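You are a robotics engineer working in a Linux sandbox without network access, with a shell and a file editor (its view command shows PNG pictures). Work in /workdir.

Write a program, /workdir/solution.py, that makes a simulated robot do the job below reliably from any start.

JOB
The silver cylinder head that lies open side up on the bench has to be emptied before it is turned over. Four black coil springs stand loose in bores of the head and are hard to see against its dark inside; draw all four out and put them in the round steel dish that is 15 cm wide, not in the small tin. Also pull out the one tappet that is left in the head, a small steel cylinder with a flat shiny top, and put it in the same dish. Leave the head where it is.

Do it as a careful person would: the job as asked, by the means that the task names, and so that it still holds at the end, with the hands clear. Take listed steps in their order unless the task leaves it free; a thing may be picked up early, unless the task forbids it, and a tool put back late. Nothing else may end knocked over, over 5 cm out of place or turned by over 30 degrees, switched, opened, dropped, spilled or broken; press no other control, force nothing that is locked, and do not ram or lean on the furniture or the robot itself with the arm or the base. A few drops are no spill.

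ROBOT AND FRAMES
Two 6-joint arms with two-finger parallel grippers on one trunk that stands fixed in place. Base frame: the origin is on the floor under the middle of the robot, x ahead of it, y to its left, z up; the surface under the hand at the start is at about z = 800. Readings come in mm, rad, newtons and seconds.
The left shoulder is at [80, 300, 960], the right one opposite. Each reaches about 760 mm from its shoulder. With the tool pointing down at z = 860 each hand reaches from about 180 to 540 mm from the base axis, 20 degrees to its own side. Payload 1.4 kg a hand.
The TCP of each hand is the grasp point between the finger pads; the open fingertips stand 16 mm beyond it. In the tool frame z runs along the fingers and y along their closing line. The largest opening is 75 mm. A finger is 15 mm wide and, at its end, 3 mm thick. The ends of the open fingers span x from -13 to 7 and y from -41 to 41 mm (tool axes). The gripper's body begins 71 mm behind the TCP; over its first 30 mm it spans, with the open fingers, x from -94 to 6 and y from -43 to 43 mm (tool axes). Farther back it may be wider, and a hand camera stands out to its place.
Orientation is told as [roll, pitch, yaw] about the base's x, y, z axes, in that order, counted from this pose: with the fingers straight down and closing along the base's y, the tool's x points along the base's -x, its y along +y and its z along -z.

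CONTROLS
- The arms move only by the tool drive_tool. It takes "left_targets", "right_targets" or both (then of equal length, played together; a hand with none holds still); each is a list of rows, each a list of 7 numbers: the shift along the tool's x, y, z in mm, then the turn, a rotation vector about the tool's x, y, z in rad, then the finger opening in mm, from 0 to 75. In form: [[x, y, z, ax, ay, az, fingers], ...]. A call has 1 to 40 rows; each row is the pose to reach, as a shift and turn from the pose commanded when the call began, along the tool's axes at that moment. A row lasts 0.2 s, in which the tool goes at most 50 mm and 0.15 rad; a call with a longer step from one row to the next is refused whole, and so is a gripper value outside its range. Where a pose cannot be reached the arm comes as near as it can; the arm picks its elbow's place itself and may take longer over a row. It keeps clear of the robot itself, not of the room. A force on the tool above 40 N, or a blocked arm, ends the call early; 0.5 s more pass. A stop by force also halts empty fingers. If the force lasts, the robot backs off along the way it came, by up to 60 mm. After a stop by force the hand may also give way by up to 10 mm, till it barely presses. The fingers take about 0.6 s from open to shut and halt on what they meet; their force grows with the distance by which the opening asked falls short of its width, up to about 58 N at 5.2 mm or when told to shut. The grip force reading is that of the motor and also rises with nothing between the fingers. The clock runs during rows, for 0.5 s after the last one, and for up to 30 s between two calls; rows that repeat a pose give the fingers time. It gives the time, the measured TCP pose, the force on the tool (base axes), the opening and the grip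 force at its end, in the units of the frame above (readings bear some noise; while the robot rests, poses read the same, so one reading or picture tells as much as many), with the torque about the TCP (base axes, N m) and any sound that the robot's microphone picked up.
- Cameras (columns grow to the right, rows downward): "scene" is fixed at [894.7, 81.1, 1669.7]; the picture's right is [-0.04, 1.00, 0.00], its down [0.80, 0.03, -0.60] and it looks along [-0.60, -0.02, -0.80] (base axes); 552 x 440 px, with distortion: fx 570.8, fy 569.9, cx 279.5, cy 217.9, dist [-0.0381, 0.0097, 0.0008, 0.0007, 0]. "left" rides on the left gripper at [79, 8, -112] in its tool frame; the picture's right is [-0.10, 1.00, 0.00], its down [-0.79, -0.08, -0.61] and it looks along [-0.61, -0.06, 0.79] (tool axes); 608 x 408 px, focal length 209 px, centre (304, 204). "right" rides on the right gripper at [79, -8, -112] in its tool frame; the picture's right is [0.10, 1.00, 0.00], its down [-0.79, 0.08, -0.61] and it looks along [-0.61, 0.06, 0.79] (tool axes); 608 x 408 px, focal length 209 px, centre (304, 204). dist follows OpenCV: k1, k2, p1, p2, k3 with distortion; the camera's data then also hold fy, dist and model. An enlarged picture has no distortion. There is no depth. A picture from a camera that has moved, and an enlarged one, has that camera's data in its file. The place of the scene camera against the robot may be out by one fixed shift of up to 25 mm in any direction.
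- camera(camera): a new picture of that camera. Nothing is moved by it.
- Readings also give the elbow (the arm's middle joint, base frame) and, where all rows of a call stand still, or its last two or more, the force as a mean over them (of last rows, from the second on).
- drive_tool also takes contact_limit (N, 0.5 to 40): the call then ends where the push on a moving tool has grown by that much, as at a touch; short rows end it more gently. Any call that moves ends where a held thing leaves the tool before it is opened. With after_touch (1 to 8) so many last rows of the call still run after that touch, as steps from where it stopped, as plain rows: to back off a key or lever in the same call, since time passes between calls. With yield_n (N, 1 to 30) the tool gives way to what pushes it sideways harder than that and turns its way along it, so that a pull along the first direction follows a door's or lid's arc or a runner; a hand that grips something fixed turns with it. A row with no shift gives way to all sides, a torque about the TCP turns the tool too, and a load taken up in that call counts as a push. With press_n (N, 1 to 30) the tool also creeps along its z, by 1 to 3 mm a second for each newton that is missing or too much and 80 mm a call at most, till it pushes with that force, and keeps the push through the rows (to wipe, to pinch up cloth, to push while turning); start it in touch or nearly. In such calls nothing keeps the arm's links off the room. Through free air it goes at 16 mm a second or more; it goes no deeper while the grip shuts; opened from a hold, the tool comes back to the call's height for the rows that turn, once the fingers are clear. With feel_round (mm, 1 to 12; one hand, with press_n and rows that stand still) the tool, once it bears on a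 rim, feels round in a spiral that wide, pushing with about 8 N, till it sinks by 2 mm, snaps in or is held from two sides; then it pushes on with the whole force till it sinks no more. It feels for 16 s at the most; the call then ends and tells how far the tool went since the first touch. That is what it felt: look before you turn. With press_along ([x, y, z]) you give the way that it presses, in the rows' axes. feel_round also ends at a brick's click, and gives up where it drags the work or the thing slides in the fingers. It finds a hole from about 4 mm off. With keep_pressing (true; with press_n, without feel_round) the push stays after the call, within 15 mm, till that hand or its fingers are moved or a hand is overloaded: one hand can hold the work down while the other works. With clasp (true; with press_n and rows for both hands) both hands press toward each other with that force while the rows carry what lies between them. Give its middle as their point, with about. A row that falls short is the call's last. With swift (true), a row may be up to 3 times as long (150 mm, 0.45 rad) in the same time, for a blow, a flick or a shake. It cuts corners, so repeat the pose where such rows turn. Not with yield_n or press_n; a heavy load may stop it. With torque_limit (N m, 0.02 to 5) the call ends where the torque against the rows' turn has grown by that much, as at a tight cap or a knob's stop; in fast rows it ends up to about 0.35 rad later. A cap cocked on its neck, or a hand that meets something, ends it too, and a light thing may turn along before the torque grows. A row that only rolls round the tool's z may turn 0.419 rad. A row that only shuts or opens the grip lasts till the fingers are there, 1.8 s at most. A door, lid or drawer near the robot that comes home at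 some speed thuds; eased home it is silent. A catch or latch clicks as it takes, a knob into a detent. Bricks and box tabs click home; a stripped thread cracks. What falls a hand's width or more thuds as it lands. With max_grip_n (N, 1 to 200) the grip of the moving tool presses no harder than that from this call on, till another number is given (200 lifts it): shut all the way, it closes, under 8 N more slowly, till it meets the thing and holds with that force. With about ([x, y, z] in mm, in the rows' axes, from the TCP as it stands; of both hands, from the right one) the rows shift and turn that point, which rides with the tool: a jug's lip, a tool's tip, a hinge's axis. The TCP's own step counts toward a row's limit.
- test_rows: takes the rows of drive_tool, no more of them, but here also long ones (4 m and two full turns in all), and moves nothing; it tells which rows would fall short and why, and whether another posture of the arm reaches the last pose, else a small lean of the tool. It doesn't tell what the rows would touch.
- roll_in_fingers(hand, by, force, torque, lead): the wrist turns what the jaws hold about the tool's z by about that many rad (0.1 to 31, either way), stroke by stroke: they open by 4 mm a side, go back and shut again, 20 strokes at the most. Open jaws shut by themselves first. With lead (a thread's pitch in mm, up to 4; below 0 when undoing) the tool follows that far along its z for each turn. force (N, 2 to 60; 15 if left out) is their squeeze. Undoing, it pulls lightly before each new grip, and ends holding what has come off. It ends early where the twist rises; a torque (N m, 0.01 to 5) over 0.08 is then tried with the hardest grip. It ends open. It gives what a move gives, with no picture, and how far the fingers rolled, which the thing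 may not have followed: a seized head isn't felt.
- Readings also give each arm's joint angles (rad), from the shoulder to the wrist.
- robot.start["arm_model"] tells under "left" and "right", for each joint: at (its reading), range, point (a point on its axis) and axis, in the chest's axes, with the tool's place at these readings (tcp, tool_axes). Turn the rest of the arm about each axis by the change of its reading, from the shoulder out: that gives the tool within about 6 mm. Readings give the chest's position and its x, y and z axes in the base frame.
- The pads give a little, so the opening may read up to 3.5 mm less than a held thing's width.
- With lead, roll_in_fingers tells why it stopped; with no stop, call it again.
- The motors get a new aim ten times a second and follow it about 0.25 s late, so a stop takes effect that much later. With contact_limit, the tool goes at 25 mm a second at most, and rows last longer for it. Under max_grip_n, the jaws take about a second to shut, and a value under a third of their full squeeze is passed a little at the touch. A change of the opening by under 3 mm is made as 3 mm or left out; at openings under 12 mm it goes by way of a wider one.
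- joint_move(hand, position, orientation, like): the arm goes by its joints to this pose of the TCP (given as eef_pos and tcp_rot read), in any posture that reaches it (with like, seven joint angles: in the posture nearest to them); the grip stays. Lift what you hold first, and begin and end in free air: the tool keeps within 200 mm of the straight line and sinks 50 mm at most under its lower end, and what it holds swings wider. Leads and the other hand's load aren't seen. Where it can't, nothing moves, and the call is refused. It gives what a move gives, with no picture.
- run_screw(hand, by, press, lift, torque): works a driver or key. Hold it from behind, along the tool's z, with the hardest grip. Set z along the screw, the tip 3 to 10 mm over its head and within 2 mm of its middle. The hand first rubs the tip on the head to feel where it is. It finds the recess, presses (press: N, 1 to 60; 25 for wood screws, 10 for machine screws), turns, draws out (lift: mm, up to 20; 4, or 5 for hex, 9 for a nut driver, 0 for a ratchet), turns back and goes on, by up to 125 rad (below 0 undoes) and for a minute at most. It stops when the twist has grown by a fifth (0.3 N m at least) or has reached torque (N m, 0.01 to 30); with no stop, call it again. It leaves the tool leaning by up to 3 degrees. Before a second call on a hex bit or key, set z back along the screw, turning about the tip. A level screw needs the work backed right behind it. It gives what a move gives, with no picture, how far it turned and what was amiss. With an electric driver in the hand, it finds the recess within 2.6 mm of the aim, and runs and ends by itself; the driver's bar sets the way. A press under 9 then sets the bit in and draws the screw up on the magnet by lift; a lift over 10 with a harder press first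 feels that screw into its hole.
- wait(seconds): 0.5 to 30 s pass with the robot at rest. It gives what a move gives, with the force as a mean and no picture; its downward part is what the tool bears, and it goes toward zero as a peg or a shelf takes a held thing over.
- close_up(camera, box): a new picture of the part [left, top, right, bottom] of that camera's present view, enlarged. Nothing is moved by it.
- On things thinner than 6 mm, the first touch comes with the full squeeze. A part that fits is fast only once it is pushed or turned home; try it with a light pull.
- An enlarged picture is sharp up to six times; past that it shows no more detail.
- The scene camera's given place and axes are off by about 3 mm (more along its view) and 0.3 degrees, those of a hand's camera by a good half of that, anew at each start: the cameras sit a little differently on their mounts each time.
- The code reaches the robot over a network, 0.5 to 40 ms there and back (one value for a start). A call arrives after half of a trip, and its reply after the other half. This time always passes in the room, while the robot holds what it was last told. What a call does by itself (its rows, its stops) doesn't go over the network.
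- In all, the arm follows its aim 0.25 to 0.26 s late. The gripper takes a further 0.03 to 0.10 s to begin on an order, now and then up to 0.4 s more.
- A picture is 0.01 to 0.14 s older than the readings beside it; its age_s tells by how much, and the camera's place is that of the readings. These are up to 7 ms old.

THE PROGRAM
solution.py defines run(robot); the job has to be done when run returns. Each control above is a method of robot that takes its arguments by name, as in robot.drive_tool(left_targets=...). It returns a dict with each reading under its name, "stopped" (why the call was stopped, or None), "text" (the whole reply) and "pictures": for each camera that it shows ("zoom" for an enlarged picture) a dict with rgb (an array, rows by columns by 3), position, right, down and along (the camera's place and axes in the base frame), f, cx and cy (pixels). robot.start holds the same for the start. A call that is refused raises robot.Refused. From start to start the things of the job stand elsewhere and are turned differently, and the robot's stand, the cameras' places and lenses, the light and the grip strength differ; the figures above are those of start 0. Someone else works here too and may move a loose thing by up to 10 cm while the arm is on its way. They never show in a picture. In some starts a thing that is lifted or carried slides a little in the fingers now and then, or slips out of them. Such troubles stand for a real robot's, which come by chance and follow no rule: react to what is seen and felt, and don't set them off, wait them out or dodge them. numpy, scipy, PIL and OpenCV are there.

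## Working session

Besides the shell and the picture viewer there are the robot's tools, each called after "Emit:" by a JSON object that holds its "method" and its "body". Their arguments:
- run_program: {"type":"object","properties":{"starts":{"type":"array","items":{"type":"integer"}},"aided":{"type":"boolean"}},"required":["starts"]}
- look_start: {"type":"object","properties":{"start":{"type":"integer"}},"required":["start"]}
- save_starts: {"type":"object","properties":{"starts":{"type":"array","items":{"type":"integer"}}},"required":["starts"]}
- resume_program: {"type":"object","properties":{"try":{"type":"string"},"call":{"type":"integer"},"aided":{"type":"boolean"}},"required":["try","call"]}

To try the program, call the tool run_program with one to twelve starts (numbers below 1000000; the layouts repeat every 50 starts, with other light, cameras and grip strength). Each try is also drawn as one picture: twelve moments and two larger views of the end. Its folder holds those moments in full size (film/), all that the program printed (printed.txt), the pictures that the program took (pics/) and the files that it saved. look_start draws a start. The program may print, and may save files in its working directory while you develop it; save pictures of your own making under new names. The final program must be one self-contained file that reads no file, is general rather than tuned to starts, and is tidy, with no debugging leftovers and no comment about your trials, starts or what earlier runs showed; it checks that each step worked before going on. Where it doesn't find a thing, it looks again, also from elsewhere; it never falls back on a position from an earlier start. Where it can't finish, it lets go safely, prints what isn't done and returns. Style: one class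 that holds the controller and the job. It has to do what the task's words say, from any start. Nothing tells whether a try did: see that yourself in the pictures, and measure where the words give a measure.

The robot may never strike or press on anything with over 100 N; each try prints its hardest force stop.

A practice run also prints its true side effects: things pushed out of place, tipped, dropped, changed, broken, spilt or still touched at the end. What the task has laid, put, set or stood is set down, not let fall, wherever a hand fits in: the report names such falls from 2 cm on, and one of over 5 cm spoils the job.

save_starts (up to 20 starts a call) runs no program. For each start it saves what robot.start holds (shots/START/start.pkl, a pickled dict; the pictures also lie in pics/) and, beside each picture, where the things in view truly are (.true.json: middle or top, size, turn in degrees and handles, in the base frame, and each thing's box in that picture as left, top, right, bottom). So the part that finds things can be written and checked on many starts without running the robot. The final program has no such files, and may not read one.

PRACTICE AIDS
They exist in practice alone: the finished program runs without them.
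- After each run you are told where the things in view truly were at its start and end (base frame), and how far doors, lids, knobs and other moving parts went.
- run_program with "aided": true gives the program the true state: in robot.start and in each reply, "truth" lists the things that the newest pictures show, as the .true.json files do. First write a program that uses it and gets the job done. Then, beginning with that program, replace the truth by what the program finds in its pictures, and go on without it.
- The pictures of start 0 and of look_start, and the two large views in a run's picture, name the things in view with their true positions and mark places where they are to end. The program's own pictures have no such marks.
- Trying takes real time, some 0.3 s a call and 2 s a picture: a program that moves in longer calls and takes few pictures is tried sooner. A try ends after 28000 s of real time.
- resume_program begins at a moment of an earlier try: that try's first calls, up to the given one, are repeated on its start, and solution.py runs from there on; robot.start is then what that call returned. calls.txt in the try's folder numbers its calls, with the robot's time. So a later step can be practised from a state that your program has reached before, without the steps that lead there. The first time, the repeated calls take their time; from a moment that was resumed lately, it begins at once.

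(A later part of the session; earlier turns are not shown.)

```bash
cd /workdir; ls; ls dev runs; cat dev/core.py
```

```text
__pycache__
dev
pics
runs
shots
solution.py
start0
dev:
ba.pkl
ba.py
chk.py
circ.py
core.py
db.py
err.pkl
exp.py
fing.py
lib0.py
m0.png
m1.png
m2.png
m3.png
meas.py
mk.sh
mont.py
o00.png
o01.png
o02.png
o03.png
o04.png
o05.png
o06.png
o07.png
o08.png
o09.png
o10.png
o100.png
o101.png
o102.png
o103.png
o104.png
o105.png
o11.png
o12.png
o13.png
o14.png
o15.png
o16.png
o17.png
o18.png
o19.png
o20.png
o21.png
o22.png
o23.png
o24.png
o25.png
o26.png
o27.png
o28.png
o29.png
o30.png
o31.png
o32.png
o33.png
o34.png
o35.png
o36.png
o37.png
o38.png
o39.png
o40.png
o41.png
o42.png
o43.png
o44.png
o45.png
o46.png
o47.png
o48.png
o49.png
o50.png
o51.png
o52.png
o53.png
o54.png
o55.png
o56.png
o57.png
o58.png
o59.png
o60.png
o61.png
o62.png
o63.png
o64.png
o65.png
o66.png
o67.png
o68.png
o69.png
o70.png
o71.png
o72.png
o73.png
o74.png
o75.png
o76.png
o77.png
o78.png
o79.png
o80.png
o81.png
o82.png
o83.png
o84.png
o85.png
o86.png
o87.png
o88.png
o89.png
o90.png
o91.png
o92.png
o93.png
o94.png
o95.png
o96.png
o97.png
o98.png
o99.png
rect.py
summ.py
t1.py
t1.txt
track.py
v.png
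v2.png
wrap.py

runs:
003_start0
003_start14
003_start3
004_start0
005_start1
005_start10
005_start12
005_start21
005_start22
005_start23
005_start26
005_start9
006_start11
006_start14
006_start3
006_start6
006_start9
007_start0
007_start13
007_start26
007_start5
008_start0
008_start6
008_start9
from types import SimpleNamespace

import cv2
import numpy as np
from scipy.spatial.transform import Rotation

UP = np.array([0., 0., 1.])
TOOL_DOWN = np.diag([-1., 1., -1.])
BENCH_Z = 800.

# The head's own frame: z = 0 is its gasket face, y runs along the first row of bores.
HEAD_HEIGHT = 130.
SADDLES = (-175.1, -87.55, 0., 87.55, 177.1)
ROWS = (0., 97.6)
BORES = [np.array([x, y + d, 0.]) for x in ROWS for y in SADDLES[:4] for d in (26.3, 61.3)]
BORE_FLOOR = -35.
SPRING = SimpleNamespace(name="spring", radius=11.2, length=43., depth=14., opening=32.)
TAPPET = SimpleNamespace(name="tappet", radius=14., length=24., depth=9.5, opening=36.)
FINGERTIP = np.array([6.5, 0., 16.])


def unit(v):
    return v / (np.linalg.norm(v, axis=-1, keepdims=True) + 1e-12)


def turn(vector):
    return cv2.Rodrigues(np.asarray(vector, float))[0]


def turn_vector(matrix):
    return Rotation.from_matrix(matrix).as_rotvec()


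def attitude(azimuth, tilt):
    """Tool axes with a level closing line and the fingers leaning out from straight down."""
    return turn(azimuth * UP) @ turn([0., -tilt, 0.]) @ TOOL_DOWN


# ---------------------------------------------------------------- pictures

def make_view(picture):
    axes = np.array([picture["right"], picture["down"], picture["along"]]).T
    rgb = np.asarray(picture["rgb"])
    grey = cv2.GaussianBlur(rgb.astype(np.float32).mean(2), (0, 0), 0.5)
    free = np.zeros(grey.shape, np.uint8)
    free[2:-2, 2:-2] = 1
    return SimpleNamespace(rgb=rgb, grey=grey, free=free, f=picture["f"],
                           centre=np.array([picture["cx"], picture["cy"]]) - 0.5,
                           size=np.array(grey.shape[::-1]),
                           position=np.array(picture["position"], float),
                           axes=Rotation.from_matrix(axes).as_matrix())


def pixels(view, in_camera):
    return in_camera[..., :2] / np.maximum(in_camera[..., 2:], 1.) * view.f + view.centre


def project(view, points):
    return pixels(view, (points - view.position) @ view.axes)


def sample(image, at, border=0.):
    flat = np.ascontiguousarray(at.reshape(-1, at.shape[-2], 2), np.float32)
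    values = cv2.remap(image, flat, None, cv2.INTER_LINEAR, borderValue=border)
    return values.reshape(at.shape[:-1] + image.shape[2:])


def hand_hulls(opening):
    """Corner points of the two fingers and of the gripper's body, in tool axes."""
    finger = np.array([[6.5, 0, 16], [-6, 0, 16], [6.5, 3, 16], [-6, 3, 16], [6.5, 0, -60],
                       [6.5, 25, -55], [-70, 25, -55], [-70, 0, -60]]) + [0, opening / 2, 0]
    body = np.array([[x, y, z] for x in (-94, 8) for y in (-62, 62) for z in (-56, -80)], float)
    return finger, finger * [1, -1, 1], body


def hide_hand(view, position, axes, opening, margin=0.04):
    for hull in hand_hulls(opening):
        at = np.clip(project(view, position + hull @ axes.T), -5000, 5000)
        outline = cv2.convexHull(at.astype(np.int32))
        cv2.fillConvexPoly(view.free, outline, 0)
        cv2.polylines(view.free, [outline], True, 0, max(1, int(view.f * margin)))


def find_edges(view, at, normal, reach, signed):
    """Offset and strength of the best edge along each normal; signed: bright to dark only."""
    steps = np.arange(-reach - 1, reach + 1.01, 0.25)
    line = at[:, None] + normal[:, None] * steps[:, None]
    if signed:
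        profile = sample(view.grey, line)
        step = profile[:, :-8] - profile[:, 8:]
    else:
        profile = sample(view.rgb, line).astype(np.float32)
        step = np.abs(profile[:, :-8] - profile[:, 8:]).mean(2)
    steps, row = steps[4:-4], np.arange(len(at))
    best = np.clip(np.argmax(step * (1 - 0.4 * (steps / reach) ** 2), 1), 1, len(steps) - 2)
    for _ in range(2):
        climb = 1 * (step[row, best + 1] > step[row, best]) - (step[row, best - 1] > step[row, best])
        best = np.clip(best + climb, 1, len(steps) - 2)
    before, peak, after = (step[row, best + k] for k in (-1, 0, 1))
    shift = np.clip((before - after) / np.minimum(2 * (before - 2 * peak + after), -1e-3), -1, 1)
    return steps[best] + 0.25 * shift, peak


def fit_outline(view, outline, guess, spread, reaches, signed=True, contrast=(15, 50)):
    """Fit the parameters of outline(x) -> (points, tangents, outward) in camera axes to edges.

    Returns the parameters, the summed weight of the edges that agree, and their share."""
    x, spread, bloom = np.array(guess, float), np.array(spread, float), 0.
    for reach in reaches:
        points, tangent, outward = outline(x)
        at = pixels(view, points)
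        normal = unit((pixels(view, points + 0.5 * tangent) - at)[:, ::-1] * [1, -1])
        across = ((pixels(view, points + outward) - at) * normal).sum(1)
        normal *= np.sign(across)[:, None]
        seen = (points[:, 2] > 30) & (sample(view.free, at[None])[0] > 0)
        if seen.sum() < 12:
            return x, 0., 0.
        at, normal = at[seen], normal[seen]
        offset, strength = find_edges(view, at, normal, reach, signed)
        worth = np.clip((strength - contrast[0]) / contrast[1], 0, 1)
        worth *= np.clip(2.3 * np.abs(across[seen]), 0.2, 1)
        slopes = [((pixels(view, outline(x + d)[0][seen]) - at) * normal).sum(1) * 100
                  for d in np.diag(spread / 100)]
        slopes = np.column_stack(slopes + [np.full(len(at), 0.3 * signed)])
        pull = np.r_[(x - guess) / spread, 0.]
        change = np.r_[np.zeros(len(x)), bloom]
        for _ in range(5):
            weight = worth / (1 + ((offset - slopes @ change) / (0.35 * reach)) ** 2) ** 2
            weighted = slopes.T * weight
            change = np.linalg.solve(weighted @ slopes + np.eye(len(pull)), weighted @ offset - pull)
        x, bloom = x + change[:-1] * spread, change[-1]
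    return x, weight.sum(), weight.mean()


# ---------------------------------------------------------------- the head

def head_edges():
    """Points on the edges of the bright gasket face and saddles, with the way to the dark side."""
    edges = []

    def line(start, end, dark, spacing):
        start, end = np.array(start, float), np.array(end, float)
        count = max(1, int(np.linalg.norm(end - start) / spacing))
        edges.extend((start + (end - start) * (k + 0.5) / count, dark) for k in range(count))

    def hole(x, y):
        for angle in np.arange(8) * np.pi / 4:
            out = np.array([np.cos(angle), np.sin(angle)])
            edges.append(([x, y] + 3.1 * out, -out))

    for y in SADDLES:
        for row in ROWS:
            for side in (-1, 1):
                hole(row + side * 18.85, y)
                line((row + side * 24.5, y - 6), (row + side * 24.5, y + 6), (side, 0), 3)
                for face in (-1, 1):
                    line((row + side * 14, y + face * 6.8), (row + side * 24, y + face * 6.8), (0, face), 3)
    for y in SADDLES[1:4] + (187.1,):
        hole(-42, y)
        hole(149.4, y)
    wall = [(-33.2, 6), (-33.2, 21), (-37.8, 38), (-37.8, 49.5), (-33.2, 66), (-33.2, 81.5)]
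    for y in SADDLES[:4]:
        for (x0, y0), (x1, y1) in zip(wall, wall[1:]):
            line((x0, y + y0), (x1, y + y1), unit(np.array([y1 - y0, x0 - x1])), 6)
        line((141.65, y + 6), (141.65, y + 81), (-1, 0), 7)
    line((-25, 189.2), (135, 189.2), (0, -1), 7)
    line((20, -184.9), (78, -184.9), (0, 1), 7)
    points, dark = (np.pad(np.array(column, float), ((0, 0), (0, 1))) for column in zip(*edges))
    return points, np.cross(UP, dark), dark


def head_patches():
    """Points of the head's top that are bright (weight above 0) or dark (below 0)."""
    rim = [(x, y) for x in (-38.5, 146) for y in np.arange(-180, 190, 9)]
    rim += [(x, y) for y in (-190, 194) for x in np.arange(-30, 141, 9)]
    posts = [(row + x, y + d) for y in SADDLES for row in ROWS for x in (-22, -15, 15, 22) for d in (-4, 4)]
    dark = [(x, y + d) for y in SADDLES[:4] for d in np.arange(18, 72, 10.5)
            for x in (-25, -12, 22, 35, 48, 61, 74, 122, 132)]
    dark += [(x, y) for y in SADDLES for x in (36, 48, 60)]
    weights = np.repeat([1., 1.2, -1.], [len(rim), len(posts), len(dark)])
    return np.pad(np.array(rim + posts + dark, float), ((0, 0), (0, 1))), weights


HEAD_EDGES = head_edges()
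HEAD_PATCHES = head_patches()


def whiteness(view):
    least = view.rgb.min(2).astype(np.float32)
    white = np.clip((least - 45) / max(0.7 * np.percentile(least, 98) - 45, 20), 0, 1).astype(np.float32)
    white[view.free == 0] = 0.3
    return white


def head_guesses(view, axes, origin, spread):
    """The most head-like poses (in camera axes) round a prior one, by a narrowing random search."""
    points, weights = HEAD_PATCHES
    in_camera = points @ axes.T + origin
    at = pixels(view, in_camera)
    near = (in_camera[:, 2] > 30) & (at > -40).all(1) & (at < view.size + 40).all(1)
    points, weights = points[near].astype(np.float32), weights[near]
    if min((weights > 0).sum(), (weights < 0).sum()) < 20:
        return []
    weights = weights / np.where(weights > 0, weights[weights > 0].sum(), -weights[weights < 0].sum())
    white, random = whiteness(view), np.random.default_rng(0)
    changes = random.normal(size=(6000, 6)) * spread
    for blur, scatter, keep in ((4, .35, 150), (2.5, .2, 100), (1.5, .1, 60), (1, .05, 40), (1, 0, 8)):
        turns = Rotation.from_rotvec(changes[:, :3]).as_matrix()
        all_axes = turns @ axes
        origins = np.einsum("nij,nj->ni", turns, origin + changes[:, 3:] @ axes.T)
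        at = pixels(view, points @ all_axes.transpose(0, 2, 1).astype(np.float32)
                    + origins[:, None].astype(np.float32))
        score = sample(cv2.GaussianBlur(white, (0, 0), blur), at, 0.3) @ weights
        best = np.argsort(0.002 * ((changes / spread) ** 2).sum(1) - score)[:keep]
        children = np.repeat(changes[best], 3000 // keep, 0)
        changes = np.vstack([changes[best], children + random.normal(size=children.shape) * spread * scatter])
    return list(zip(all_axes[best], origins[best]))


def refine_head(view, axes, origin, reaches=(7, 5, 3.5, 2.5, 2, 2)):
    points, tangent, dark = (part @ axes.T for part in HEAD_EDGES)

    def outline(x):
        turned = turn(x[:3]).T
        return (points + origin) @ turned + x[3:], tangent @ turned, dark @ turned

    x, support, share = fit_outline(view, outline, np.zeros(6), [0.1] * 3 + [15] * 3, reaches)
    return SimpleNamespace(axes=turn(x[:3]) @ axes, origin=turn(x[:3]) @ origin + x[3:],
                           support=support, share=share)


def locate_head(view, axes, origin, angle_spread, place_spread):
    """The head's pose in camera axes, starting from a prior pose in the base frame."""
    prior = view.axes.T @ axes, view.axes.T @ (origin - view.position)
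    guesses = [prior] + head_guesses(view, *prior, np.repeat([angle_spread, place_spread], 3))
    best = max((refine_head(view, *guess) for guess in guesses), key=lambda fit: fit.support)
    return refine_head(view, best.axes, best.origin, (2.5, 2, 2, 1.5, 1.5))


def finger_outline(opening):
    """The outline of the fingers' ends as their own camera sees it, with the way into the fingers."""
    outer = np.array([[6.5, 3.0, 15], [6.5, 3.9, 10], [6.5, 5.0, 4], [6.5, 6.0, -2], [6.5, 7.0, -8],
                      [6.5, 8.9, -14], [6.5, 11.5, -20], [6.5, 14.8, -28]])
    end = np.array([[6.5, 0.4, 16], [6.5, 2.2, 16]])
    tip = np.array([[5.5, -0.1, 16], [-3.5, -0.1, 16]])
    inner = np.array([[-6.5, 0, 14], [-15.9, 0.3, 6], [-26.2, 0.8, -6], [-35.8, 1.3, -18], [-45.5, 1.8, -30]])
    parts = []
    for corners, inward, count in ((outer, (0, -1, 0), 4), (end, (0, 0, -1), 3),
                                   (tip, (0, 1, 0), 6), (inner, (0, 1, 0), 6)):
        for a, b in zip(corners, corners[1:]):
            parts += [(a + (b - a) * (k + 0.5) / count + [0, opening / 2, 0], unit(b - a), inward)
                      for k in range(count)]
    one = np.array(parts, float)
    return np.vstack([one, one * [1, -1, 1]]).transpose(1, 0, 2)


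class HeadEmptier:
    def __init__(self, robot):
        self.robot = robot
        self.state = robot.start
        self.arms = {hand: self.make_arm(hand) for hand in ("left", "right")}
        self.head_axes = self.head_origin = None

    # ------------------------------------------------------------ kinematics

    def make_arm(self, hand):
        model, joints = self.state["arm_model"][hand], [0, 1, 3, 4, 5, 6]
        chest = np.array(self.state["chest position"])
        return SimpleNamespace(
            at=np.array(model["at"])[joints], limits=np.array(model["range"])[joints],
            points=np.array(model["point"])[joints] + chest, axes=unit(np.array(model["axis"])[joints]),
            tcp=np.array(model["tcp"]) + chest,
            tool=Rotation.from_matrix(np.array(model["tool_axes"]).T).as_matrix(),
            command=self.reading(hand), opening=75., mount=np.zeros(3),
            shift=np.zeros(3), twist=np.eye(3))

    def forward(self, hand, angles):
        arm = self.arms[hand]
        rotation, offset, axes, points = np.eye(3), np.zeros(3), [], []
        for axis, point, angle in zip(arm.axes, arm.points, angles - arm.at):
            axes.append(rotation @ axis)
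            points.append(rotation @ point + offset)
            joint = turn(axis * angle)
            offset = offset + rotation @ (point - joint @ point)
            rotation = rotation @ joint
        tcp = rotation @ arm.tcp + offset
        return tcp, rotation @ arm.tool, np.vstack([np.cross(axes, tcp - points).T, np.transpose(axes)])

    def inverse(self, hand, position, axes, angles=None):
        angles = self.arms[hand].at if angles is None else angles
        scale = np.repeat([1., 200.], 3)
        for _ in range(40):
            tcp, tool, slopes = self.forward(hand, angles)
            error = np.r_[position - tcp, turn_vector(axes @ tool.T)] * scale
            if np.linalg.norm(error) < 0.1:
                return angles
            slopes = slopes * scale[:, None]
            step = np.linalg.solve(slopes.T @ slopes + 25 * np.eye(6), slopes.T @ error)
            angles = angles + step * min(1, 0.4 / np.abs(step).max())
            angles[2] = max(angles[2], 0.3)
        return None

    def reaches(self, hand, position, axes, margin=0.08):
        angles = self.inverse(hand, position, axes)
        if angles is None:
            return False
        low, high = self.arms[hand].limits.T
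        return min((angles - low).min(), (high - angles).min(), angles[2] - 0.5) > margin

    def bearing(self, hand, point):
        offset = point - self.arms[hand].points[0]
        return np.arctan2(offset[1], offset[0])

    def least_tilt(self, hand, points, azimuth, lowest):
        for tilt in np.arange(lowest, 1.4, 0.04):
            if all(self.reaches(hand, point, attitude(azimuth, tilt), 0.15) for point in points):
                return tilt
        return None

    # ------------------------------------------------------------ motion

    def reading(self, hand):
        axes = Rotation.from_euler("xyz", self.state[hand + "_tcp_rot"]).as_matrix() @ TOOL_DOWN
        return np.array(self.state[hand + "_eef_pos"], float), axes

    def pose(self, hand):
        """Where the tool truly is: the reading, corrected by what its camera last saw."""
        arm, (position, axes) = self.arms[hand], self.reading(hand)
        return position + arm.shift, arm.twist @ axes

    def play(self, hand, path, **options):
        """Command a list of poses; tells whether all of it ran."""
        arm = self.arms[hand]
        for first in range(0, len(path), 40):
            part, (origin, frame) = path[first:first + 40], arm.command
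            rows = [[*map(float, np.r_[(position - origin) @ frame, turn_vector(frame.T @ axes)]), arm.opening]
                    for position, axes in part]
            self.state = self.robot.drive_tool(**{hand + "_targets": rows}, **options)
            if self.state["stopped"] or "out of reach" in self.state["text"]:
                arm.command = self.reading(hand)
                return False
            arm.command = part[-1]
        return True

    def command(self, hand, position, axes, pace=25., **options):
        """Lead the command to a pose: along a straight line, or by the joints where that is out of reach."""
        origin, frame = self.arms[hand].command
        swing = turn_vector(axes @ frame.T)
        length = max(np.linalg.norm(position - origin) / pace, np.linalg.norm(swing) / (0.004 * pace))
        count = int(np.ceil(1.3 * length + 1e-6))
        shares = np.arange(1, count + 1) / count
        shares -= 0.3 * np.sin(2 * np.pi * shares) / (2 * np.pi)
        path = [(origin + (position - origin) * s, turn(swing * s) @ frame) for s in shares]
        if count > 4 and not all(self.reaches(hand, *pose, 0.) for pose in path[1:-1:2]):
            start, end = self.inverse(hand, origin, frame), self.inverse(hand, position, axes)
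            if start is not None and end is not None:
                path = [self.forward(hand, start + (end - start) * s)[:2]
                        for s in np.linspace(0, 1, 2 * count + 1)[1:]]
        return self.play(hand, path, **options)

    def move(self, hand, position, axes, pace=25., **options):
        arm = self.arms[hand]
        return self.command(hand, position - arm.shift, arm.twist.T @ axes, pace, **options)

    def nudge(self, hand, offset, swing=np.zeros(3), pace=12., **options):
        position, axes = self.arms[hand].command
        return self.command(hand, position + offset, turn(swing) @ axes, pace, **options)

    def settle(self, hand, position, axes, tolerance=1., tries=6):
        """Correct the command until the soft joints have truly brought the tool to the pose."""
        for _ in range(tries):
            now, frame = self.pose(hand)
            error, swing = position - now, turn_vector(axes @ frame.T)
            if np.linalg.norm(error) < tolerance and np.linalg.norm(swing) < 0.03:
                return True
            if not self.nudge(hand, error, swing * (np.linalg.norm(swing) > 0.02)):
                break
        return np.linalg.norm(position - self.pose(hand)[0]) < tolerance

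    def set_fingers(self, hand, opening):
        arm = self.arms[hand]
        arm.opening = float(opening)
        self.play(hand, [arm.command] * 2)
        return self.state[hand + "_opening"]

    # ------------------------------------------------------------ looking

    def look(self, camera, box=None):
        if box is None:
            view = make_view(self.robot.camera(camera=camera)["pictures"][camera])
        else:
            view = make_view(self.robot.close_up(camera=camera, box=[int(v) for v in box])["pictures"]["zoom"])
        if camera in self.arms:
            arm, (position, axes) = self.arms[camera], self.reading(camera)
            view.in_tool = (view.position - position) @ axes + arm.mount, axes.T @ view.axes
            position, axes = self.pose(camera)
            view.position, view.axes = position + axes @ view.in_tool[0], axes @ view.in_tool[1]
        return view

    def calibrate_camera(self, hand):
        """Find where the camera sits on its mount, from the outline of the fingers against the room."""
        arm = self.arms[hand]
        side = np.sign(arm.tcp[1])
        for tilt, azimuth in ((1.55, 0.), (1.8, -0.3), (1.3, 0.3)):
            self.move(hand, np.array([430., side * 260., 1100.]), attitude(side * azimuth, tilt), 33.)
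            view = self.look(hand, (204, 140, 404, 274))
            points, tangent, inward = finger_outline(self.state[hand + "_opening"])
            place, axes = view.in_tool

            def outline(x):
                return (points - place - x) @ axes, tangent @ axes, inward @ axes

            offset, _, share = fit_outline(view, outline, np.zeros(3), [4.] * 3, (24, 16, 10, 6, 4, 3, 2.5))
            self.note("mount", hand, offset, share)
            if share > 0.6:
                arm.mount = offset
                return

    def sight_head(self, hand, angle_spread=0.015, place_spread=3.):
        """Correct the hand's readings by where its camera sees the head."""
        view = self.look(hand)
        hide_hand(view, *self.pose(hand), self.state[hand + "_opening"])
        fit = locate_head(view, self.head_axes, self.head_origin, angle_spread, place_spread)
        if fit.support < 40 or fit.share < 0.22:
            self.note("head lost", fit.support, fit.share)
            return None
        view.axes = self.head_axes @ fit.axes.T
        view.position = self.head_origin - view.axes @ fit.origin
        arm, (position, axes) = self.arms[hand], self.reading(hand)
        tool = view.axes @ view.in_tool[1].T
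        arm.shift, arm.twist = view.position - tool @ view.in_tool[0] - position, tool @ axes.T
        self.note("head", hand, fit.support, fit.share, arm.shift, np.degrees(turn_vector(arm.twist)))
        return view

    def note(self, *values):
        pass

    # ------------------------------------------------------------ the job

    def grasp_pose(self, part, top, azimuth):
        """The tool's pose with the lowest corner of its fingers at the part's depth below top."""
        corner = top - part.depth * UP - 1.5 * np.array([np.cos(azimuth), np.sin(azimuth), 0.])
        tilt = self.least_tilt("right", [corner + 15 * UP, corner + 62 * UP], azimuth, 0.45)
        axes = attitude(azimuth, tilt)
        return corner - axes @ FINGERTIP, axes, tilt

    def draw_out(self, part, bore, azimuth):
        hand = "right"
        top = self.head_origin + self.head_axes @ (bore + (BORE_FLOOR + part.length) * UP)
        position, axes, tilt = self.grasp_pose(part, top, azimuth)
        self.note("grasp", position, np.degrees([azimuth, tilt]))
        rise = self.head_origin[2] + 8 - top[2] + part.depth
        self.arms[hand].opening = part.opening
        self.move(hand, position + (rise + 35) * UP - 25 * axes[:, 2] * [1, 1, 0], axes)
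        self.sight_head(hand)
        hover = position + (rise + 6) * UP
        self.move(hand, hover + 4 * UP, axes, 12.)
        for _ in range(3):
            self.settle(hand, hover, axes, 1.2)
            self.sight_head(hand)
            self.note("hover", self.pose(hand)[0] - hover)
            if np.linalg.norm(self.pose(hand)[0] - hover) < 1.5:
                break
        self.nudge(hand, position + 3 * UP - self.pose(hand)[0], pace=6.)
        self.note("down", self.pose(hand)[0] - position, self.state[hand + "_ft_force"])
        self.settle(hand, position, axes, 1.2, 4)
        self.sight_head(hand)
        self.note("at", self.pose(hand)[0] - position, self.state[hand + "_ft_force"])
        width = self.set_fingers(hand, 0)
        self.note("grip", width, self.state[hand + "_finger_force"], self.pose(hand)[0] - position)
        self.nudge(hand, 55 * UP, pace=8.)
        self.note("lifted", self.state[hand + "_opening"], self.pose(hand)[0] - position, self.state[hand + "_ft_force"])
        return tilt

    def run(self):
        pass


def run(robot):
    HeadEmptier(robot).run()
```

```bash
cd /workdir; cat dev/wrap.py dev/exp.py dev/mk.sh dev/mont.py; for s in 0 6 9; do echo == $s; cat runs/008_start$s/notes.txt | cut -c1-250; ls runs/008_start$s runs/008_start$s/pics; done
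```

```text
# ---- development wrapper
import pickle, traceback
class Spy:
    def __init__(s, robot):
        s.robot = robot; s.start = robot.start; s.Refused = robot.Refused; s.log = []; s.n = 0; s.lines = []
    def __getattr__(s, name):
        def call(**kw):
            r = getattr(s.robot, name)(**kw); s.n += 1
            pics = r.get('pictures') or {}
            keep = {}
            for c, p in pics.items():
                if name in ('camera', 'close_up'):
                    keep[c] = {k: v for k, v in p.items()}
            s.log.append(dict(n=s.n, call=name, kw=kw, reply={k: v for k, v in r.items() if k != 'pictures'}, pics=keep))
            if r.get('stopped'): s.lines.append(f'{s.n} STOP {r["stopped"]}')
            for l in r['text'].split('\n'):
                if l and not l.startswith(('left_', 'right_', 'chest', 't:', 'taken', 'left joints allow', 'right joints allow')) and name != 'close_up': s.lines.append(f'{s.n} TEXT {l[:200]}')
            return r
        return call
def fmt(v):
    if isinstance(v, (np.ndarray, list, tuple)):
        try: return np.array2string(np.asarray(v, float), precision=2 if np.abs(np.asarray(v, float)).max() < 2 else 1, suppress_small=True, max_line_width=200)
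        except Exception: return str(v)
    return f'{v:.2f}' if isinstance(v, (float, np.floating)) else str(v)
def dev_run(robot, body):
    spy = Spy(robot); job = HeadEmptier(spy); spy.views = []
    job.note = lambda *v: spy.lines.append(f'{spy.n} t={job.state["t"]} ' + ' '.join(map(fmt, v)))
    look = job.look
    def logged(*a, **k):
        v = look(*a, **k)
        spy.log[-1]['job'] = dict(arms={h: dict(vars(m)) for h, m in job.arms.items()}, state={k: x for k, x in job.state.items() if k != 'pictures'}, head=(job.head_axes, job.head_origin))
        return v
    job.look = logged
    try: body(job)
    except Exception: spy.lines.append(traceback.format_exc()); print(traceback.format_exc()[-600:])
    finally:
        open('notes.txt', 'w').write('\n'.join(spy.lines) + '\n'); pickle.dump(spy.log, open('log.pkl', 'wb'))
def true_things(job, name):
    return [np.array(t['centre']) for t in job.robot.start['truth'] if name in t['name'] and 'centre' in t]
def body(j):
    j.head_origin=true_things(j,'tappet')[0]+[0.7,-148.7,23]; j.head_axes=np.eye(3)
    for h in('right','left'):
        j.nudge(h,np.array([-20,0,130.]),pace=33.); j.calibrate_camera(h)
    p=j.head_origin+[-60,20,130]; az=j.bearing('right',p)
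    j.move('right',p,attitude(az,j.least_tilt('right',[p],az,0.3)))
    j.sight_head('right',0.05,10.)
    for part,k,azf in[(SPRING,6,lambda a:a),(TAPPET,7,lambda a:max(a,0.95))]:
        az=azf(j.bearing('right',j.head_origin+BORES[k]))
        tilt=j.draw_out(part,BORES[k],az)
        j.look('right')
        M=np.array([520.,0,1070]); G=attitude(0.75,1.0)
        a=G@np.array([np.sin(tilt),0,np.cos(tilt)])
        z=-G[:,1]; z=unit(z-a*(z@a)); Lx=np.column_stack([a,np.cross(z,a),z])
        j.note('reach',j.reaches('right',M,G),j.reaches('left',M+a*35-z*50,Lx))
        j.move('left',M+a*35-z*50,Lx,33.)
        j.look('left',(204,100,404,234))
        j.nudge('right',np.array([-20,0,40.]),swing=np.zeros(3)) if False else None
        j.move('right',M-[30,40,0],G); j.move('right',M,G)
        j.look('left',(204,100,404,234)); j.look('left'); j.look('right'); j.look('scene')
        j.note('held',j.state['right_opening'])
        p=j.head_origin+BORES[k]+[0,0,20]
        q=j.head_origin+BORES[8+k]*[0,1,0]+[0,0,60]; az=j.bearing('right',q)
        # put it back
        top=j.head_origin+BORES[k]+(BORE_FLOOR+part.length)*UP
        if part is SPRING:
            top=j.head_origin+BORES[2]+8*UP
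            pos,ax,_=j.grasp_pose(part,top,j.bearing('right',top)); ax=attitude(j.bearing('right',top),tilt)
            j.move('right',pos+60*UP,ax); j.sight_head('right'); j.settle('right',pos+45*UP,ax); j.nudge('right',-42*UP); j.set_fingers('right',34); j.nudge('right',60*UP)
def run(robot): dev_run(robot,body)
cd /workdir; cat dev/core.py dev/wrap.py ${1:-dev/exp.py} > solution.py; python3 -m py_compile solution.py
import sys,cv2,numpy as np
# usage: mont.py out cols scale files...
out,cols,sc=sys.argv[1],int(sys.argv[2]),float(sys.argv[3])
fs=sys.argv[4:]
ims=[cv2.imread(f) for f in fs]
ims=[cv2.resize(i,None,fx=sc,fy=sc,interpolation=cv2.INTER_AREA if sc<1 else cv2.INTER_CUBIC) for i in ims]
H=max(i.shape[0] for i in ims);W=max(i.shape[1] for i in ims)
rows=(len(ims)+cols-1)//cols
M=np.zeros((rows*H,cols*W,3),np.uint8)
for k,(i,f) in enumerate(zip(ims,fs)):
    cv2.putText(i,f.split('/')[-1][:-4],(3,13),0,0.45,(0,255,255),1)
    M[k//cols*H:k//cols*H+i.shape[0],k%cols*W:k%cols*W+i.shape[1]]=i
cv2.imwrite(out,M)
== 0
3 t=5.5 mount right [0.4 1.8 3. ] 0.68
6 t=11.2 mount left [ 0.7 -2.3  0.1] 0.84
8 t=15.0 head right 267.70 0.55 [-1.1  4.1  3. ] [-0.4 -3.   1.4]
8 t=15.0 grasp [528.2  -8.7 940.8] [31.9 35. ]
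10 t=17.5 head right 154.06 0.47 [-1.3  3.4  3. ] [-0.4 -3.   1.5]
18 t=23.8 head right 114.68 0.38 [-1.2  3.4  2.3] [-0.3 -2.7  1.6]
18 t=23.8 hover [-0.2 -0.4 -2.4]
25 t=28.4 head right 124.31 0.41 [-1.4  4.1  3.1] [-0.3 -2.9  1.4]
25 t=28.4 hover [0.9 1.4 6.5]
28 t=30.2 head right 113.76 0.38 [-1.3  4.5  2.6] [-0.3 -2.8  1.6]
28 t=30.2 hover [-0.64  0.01 -1.31]
29 t=32.0 down [0.7 0.7 6.3] [3.6 1.4 1.6]
34 t=34.9 head right 93.27 0.33 [-1.9  4.9  2.7] [-0.3 -2.7  1.7]
34 t=34.9 at [-0.26  0.46 -0.34] [4.4 3.6 1.7]
35 t=36.5 grip 22.60 58.40 [-0.26  0.86 -0.34]
36 t=38.8 lifted 22.60 [-1.5 -0.6 58.6] [-5.  -2.5 -3.1]
37 t=38.8 reach True True
45 t=44.2 held 22.60
47 t=47.0 head right 218.10 0.43 [-2.2  4.4  5.7] [-0.8 -2.9  1.8]
52 t=54.1 grasp [528.8  23.7 926. ] [54.4 39.5]
54 t=56.9 head right 112.81 0.48 [-0.5  3.5  3.3] [-0.1 -3.4  1.2]
62 t=63.2 head right 83.99 0.41 [1.6 1.3 3.5] [-0.6 -3.4  0.9]
62 t=63.2 hover [ 4.  -4.1 -3. ]
69 t=67.9 head right 83.61 0.41 [2.5 0.7 2.1] [-0.7 -3.6  0.6]
69 t=67.9 hover [ 1.3 -4.6 -3.9]
76 t=72.5 head right 89.26 0.42 [3.8 0.  1.9] [-0.5 -3.6  0.6]
76 t=72.5 hover [ 4.3 -1.5  0.7]
77 t=74.8 down [ 0.5  4.5 17.3] [13.6 -6.6  3.8]
78 TEXT right hand out of reach, approached as far as the arm can: row 1 (row 1: the arm would meet the other arm; short by 5.0 mm and 0.017 rad)
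79 t=75.5 head right 56.41 0.29 [3.7 0.1 3.4] [-0.5 -3.7  0.5]
79 t=75.5 at [ 0.2  4.9 17.1] [ 5.6 -9.3  0.5]
80 t=77.0 grip 0.00 44.40 [-12.6  16.9  16.9]
81 t=79.4 lifted 0.00 [-12.1   9.6  51.1] [ -7.4 -15.3  -8.4]
82 t=79.4 reach True True
90 t=83.0 held 0.00
runs/008_start0:
calls.txt
film
film.png
log.pkl
notes.txt
pics
printed.txt
solution.py

runs/008_start0/pics:
000_left.json
000_left.png
000_right.json
000_right.png
000_scene.json
000_scene.png
004_zoom.json
004_zoom.png
008_zoom.json
008_zoom.png
010_right.json
010_right.png
013_right.json
013_right.png
022_right.json
022_right.png
030_right.json
030_right.png
033_right.json
033_right.png
040_right.json
040_right.png
044_right.json
044_right.png
046_zoom.json
046_zoom.png
050_zoom.json
050_zoom.png
051_left.json
051_left.png
052_right.json
052_right.png
053_scene.json
053_scene.png
055_right.json
055_right.png
064_right.json
064_right.png
073_right.json
073_right.png
081_right.json
081_right.png
088_right.json
088_right.png
092_right.json
092_right.png
095_right.json
095_right.png
098_zoom.json
098_zoom.png
101_zoom.json
101_zoom.png
102_left.json
102_left.png
103_right.json
103_right.png
104_scene.json
104_scene.png
== 6
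3 t=5.5 mount right [1.  0.4 2.5] 0.70
6 t=11.0 mount left [-1.8  0.4  2.1] 0.74
8 t=14.4 head right 271.29 0.56 [-0.2  1.9  3.4] [-1.72 -1.93 -0.36]
8 t=14.4 grasp [575.8  -9.8 940. ] [29.4 44.1]
10 t=17.0 head right 147.61 0.42 [-0.2  0.6  3. ] [-1.62 -1.89 -0.48]
18 t=23.4 head right 113.78 0.36 [-0.2  1.   2.4] [-1.58 -1.7  -0.35]
18 t=23.4 hover [-0.3   0.5   0.23]
19 t=25.1 down [-0.2 -0.2  3.7] [3.2 1.9 1.2]
24 t=28.0 head right 71.83 0.25 [-0.3  2.2  2.6] [-1.64 -1.77 -0.44]
24 t=28.0 at [-0.74  0.74 -0.76] [-3.9 -2.2 -2.1]
25 t=29.5 grip 22.70 56.20 [-0.94  1.14 -0.26]
26 t=31.9 lifted 22.70 [-1.   0.5 62.4] [-7.6 -5.  -2.8]
27 t=31.9 reach True True
35 t=37.5 held 22.70
37 t=40.4 head right 199.90 0.38 [-1.7  4.   4.4] [-1.8  -1.41 -0.17]
46 t=51.3 grasp [577.3  21.6 924.9] [54.4 48.7]
48 t=53.9 head right 98.96 0.42 [1.07 0.58 1.72] [-1.5  -1.93 -0.73]
56 t=59.9 head right 54.02 0.24 [1.96 0.19 1.15] [-1.32 -1.93 -0.68]
56 t=59.9 hover [ 0.7  0.  -3.7]
63 t=64.6 head right 69.54 0.31 [1.07 0.68 0.83] [-1.4  -1.97 -0.66]
63 t=64.6 hover [-1.   0.5  3. ]
70 t=69.3 head right 60.83 0.27 [-0.3  2.1  1.1] [-1.58 -1.9  -0.49]
70 t=69.3 hover [-2.   0.  -4.8]
71 t=71.3 down [ 1.2  1.5 12.3] [4.2 2.3 3. ]
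76 t=74.4 head lost 12.67 0.08
76 t=74.4 at [2.3 1.2 2.8] [11.   6.3  2. ]
77 t=75.9 grip 26.60 55.80 [ 0.39 -0.06  1.27]
78 TEXT heard: pop
78 t=78.2 lifted 26.60 [-11.8  -6.6  40.5] [-3.3 -1.5 -3.3]
79 t=78.2 reach True True
87 t=82.3 held 26.60
runs/008_start6:
calls.txt
film
film.png
log.pkl
notes.txt
pics
printed.txt
solution.py

runs/008_start6/pics:
000_left.json
000_left.png
000_right.json
000_right.png
000_scene.json
000_scene.png
004_zoom.json
004_zoom.png
008_zoom.json
008_zoom.png
010_right.json
010_right.png
013_right.json
013_right.png
022_right.json
022_right.png
029_right.json
029_right.png
032_right.json
032_right.png
035_zoom.json
035_zoom.png
038_zoom.json
038_zoom.png
039_left.json
039_left.png
040_right.json
040_right.png
041_scene.json
041_scene.png
043_right.json
043_right.png
056_right.json
056_right.png
065_right.json
065_right.png
073_right.json
073_right.png
081_right.json
081_right.png
088_right.json
088_right.png
092_right.json
092_right.png
094_zoom.json
094_zoom.png
097_zoom.json
097_zoom.png
098_left.json
098_left.png
099_right.json
099_right.png
100_scene.json
100_scene.png
== 9
3 t=5.5 mount right [-0.88  0.15  0.09] 0.63
6 t=11.0 mount left [-1.29  0.05  1.67] 0.64
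8 t=14.8 head right 312.88 0.67 [-1.7  2.3 -2.4] [ 1.8  1.  -4.6]
8 t=14.8 grasp [ 530.2 -156.6  941.2] [16.9 25.8]
10 t=17.4 head right 192.91 0.58 [-1.4 -1.8 -3.6] [ 1.7  1.5 -4.5]
17 t=22.9 head right 155.85 0.52 [-0.9 -2.5 -3.5] [ 1.9  1.6 -4.4]
17 t=22.9 hover [ 0.48 -0.66  0.07]
18 t=24.6 down [0.08 0.14 0.57] [7.6 2.1 3.5]
19 t=24.6 head right 111.80 0.44 [-1.1 -2.4 -3.5] [ 1.8  1.7 -4.4]
19 t=24.6 at [-0.07  0.2   0.6 ] [7.6 2.1 3.5]
20 t=26.2 grip 22.90 57.70 [ 0.13  1.   -0.3 ]
21 t=28.5 lifted 22.90 [-0.6  0.9 55.7] [-7.1 -2.5 -4.3]
22 t=28.5 reach True True
30 t=34.8 held 22.90
32 t=39.1 head right 253.72 0.57 [-0.9  2.9 -2.6] [ 2.7  0.9 -4.1]
37 t=46.1 grasp [ 531.2 -123.   926.7] [54.4 25.8]
39 t=49.5 head right 154.99 0.62 [-3.1 -2.8 -2.7] [ 0.9  2.6 -4.6]
46 t=54.9 head right 115.71 0.60 [-3.3 -2.6 -3.3] [ 0.6  2.8 -4.4]
46 t=54.9 hover [-0.39 -0.57  0.06]
47 t=57.2 down [-1.69 -0.37  1.36] [7.7 1.  1.3]
52 t=60.1 head right 76.81 0.50 [-3.1 -3.1 -3.2] [ 0.9  2.8 -4.4]
52 t=60.1 at [0.92 0.09 2.  ] [-2.5 -0.6 -0.5]
53 TEXT heard: pop
53 t=61.6 grip 26.50 58.40 [0.7 1.2 2.2]
54 t=64.0 lifted 26.50 [ 3.1  2.  60.1] [-13.9  -3.3  -6.1]
55 t=64.0 reach True True
63 t=68.1 held 26.50
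runs/008_start9:
calls.txt
film
film.png
log.pkl
notes.txt
pics
printed.txt
solution.py

runs/008_start9/pics:
000_left.json
000_left.png
000_right.json
000_right.png
000_scene.json
000_scene.png
004_zoom.json
004_zoom.png
008_zoom.json
008_zoom.png
010_right.json
010_right.png
013_right.json
013_right.png
021_right.json
021_right.png
023_right.json
023_right.png
027_right.json
027_right.png
029_zoom.json
029_zoom.png
033_zoom.json
033_zoom.png
034_left.json
034_left.png
035_right.json
035_right.png
036_scene.json
036_scene.png
038_right.json
038_right.png
047_right.json
047_right.png
055_right.json
055_right.png
062_right.json
062_right.png
066_right.json
066_right.png
068_zoom.json
068_zoom.png
071_zoom.json
071_zoom.png
072_left.json
072_left.png
073_right.json
073_right.png
074_scene.json
074_scene.png
```

```bash
cd /workdir; rm -f dev/o*.png; R=runs/008_start; python3 dev/mont.py dev/v.png 3 1.0 ${R}0/pics/{046_zoom,050_zoom,051_left,052_right,053_scene}.png ${R}6/pics/038_zoom.png ${R}6/pics/{097_zoom,099_right}.png ${R}9/pics/071_zoom.png
```

```text
(no output)
```

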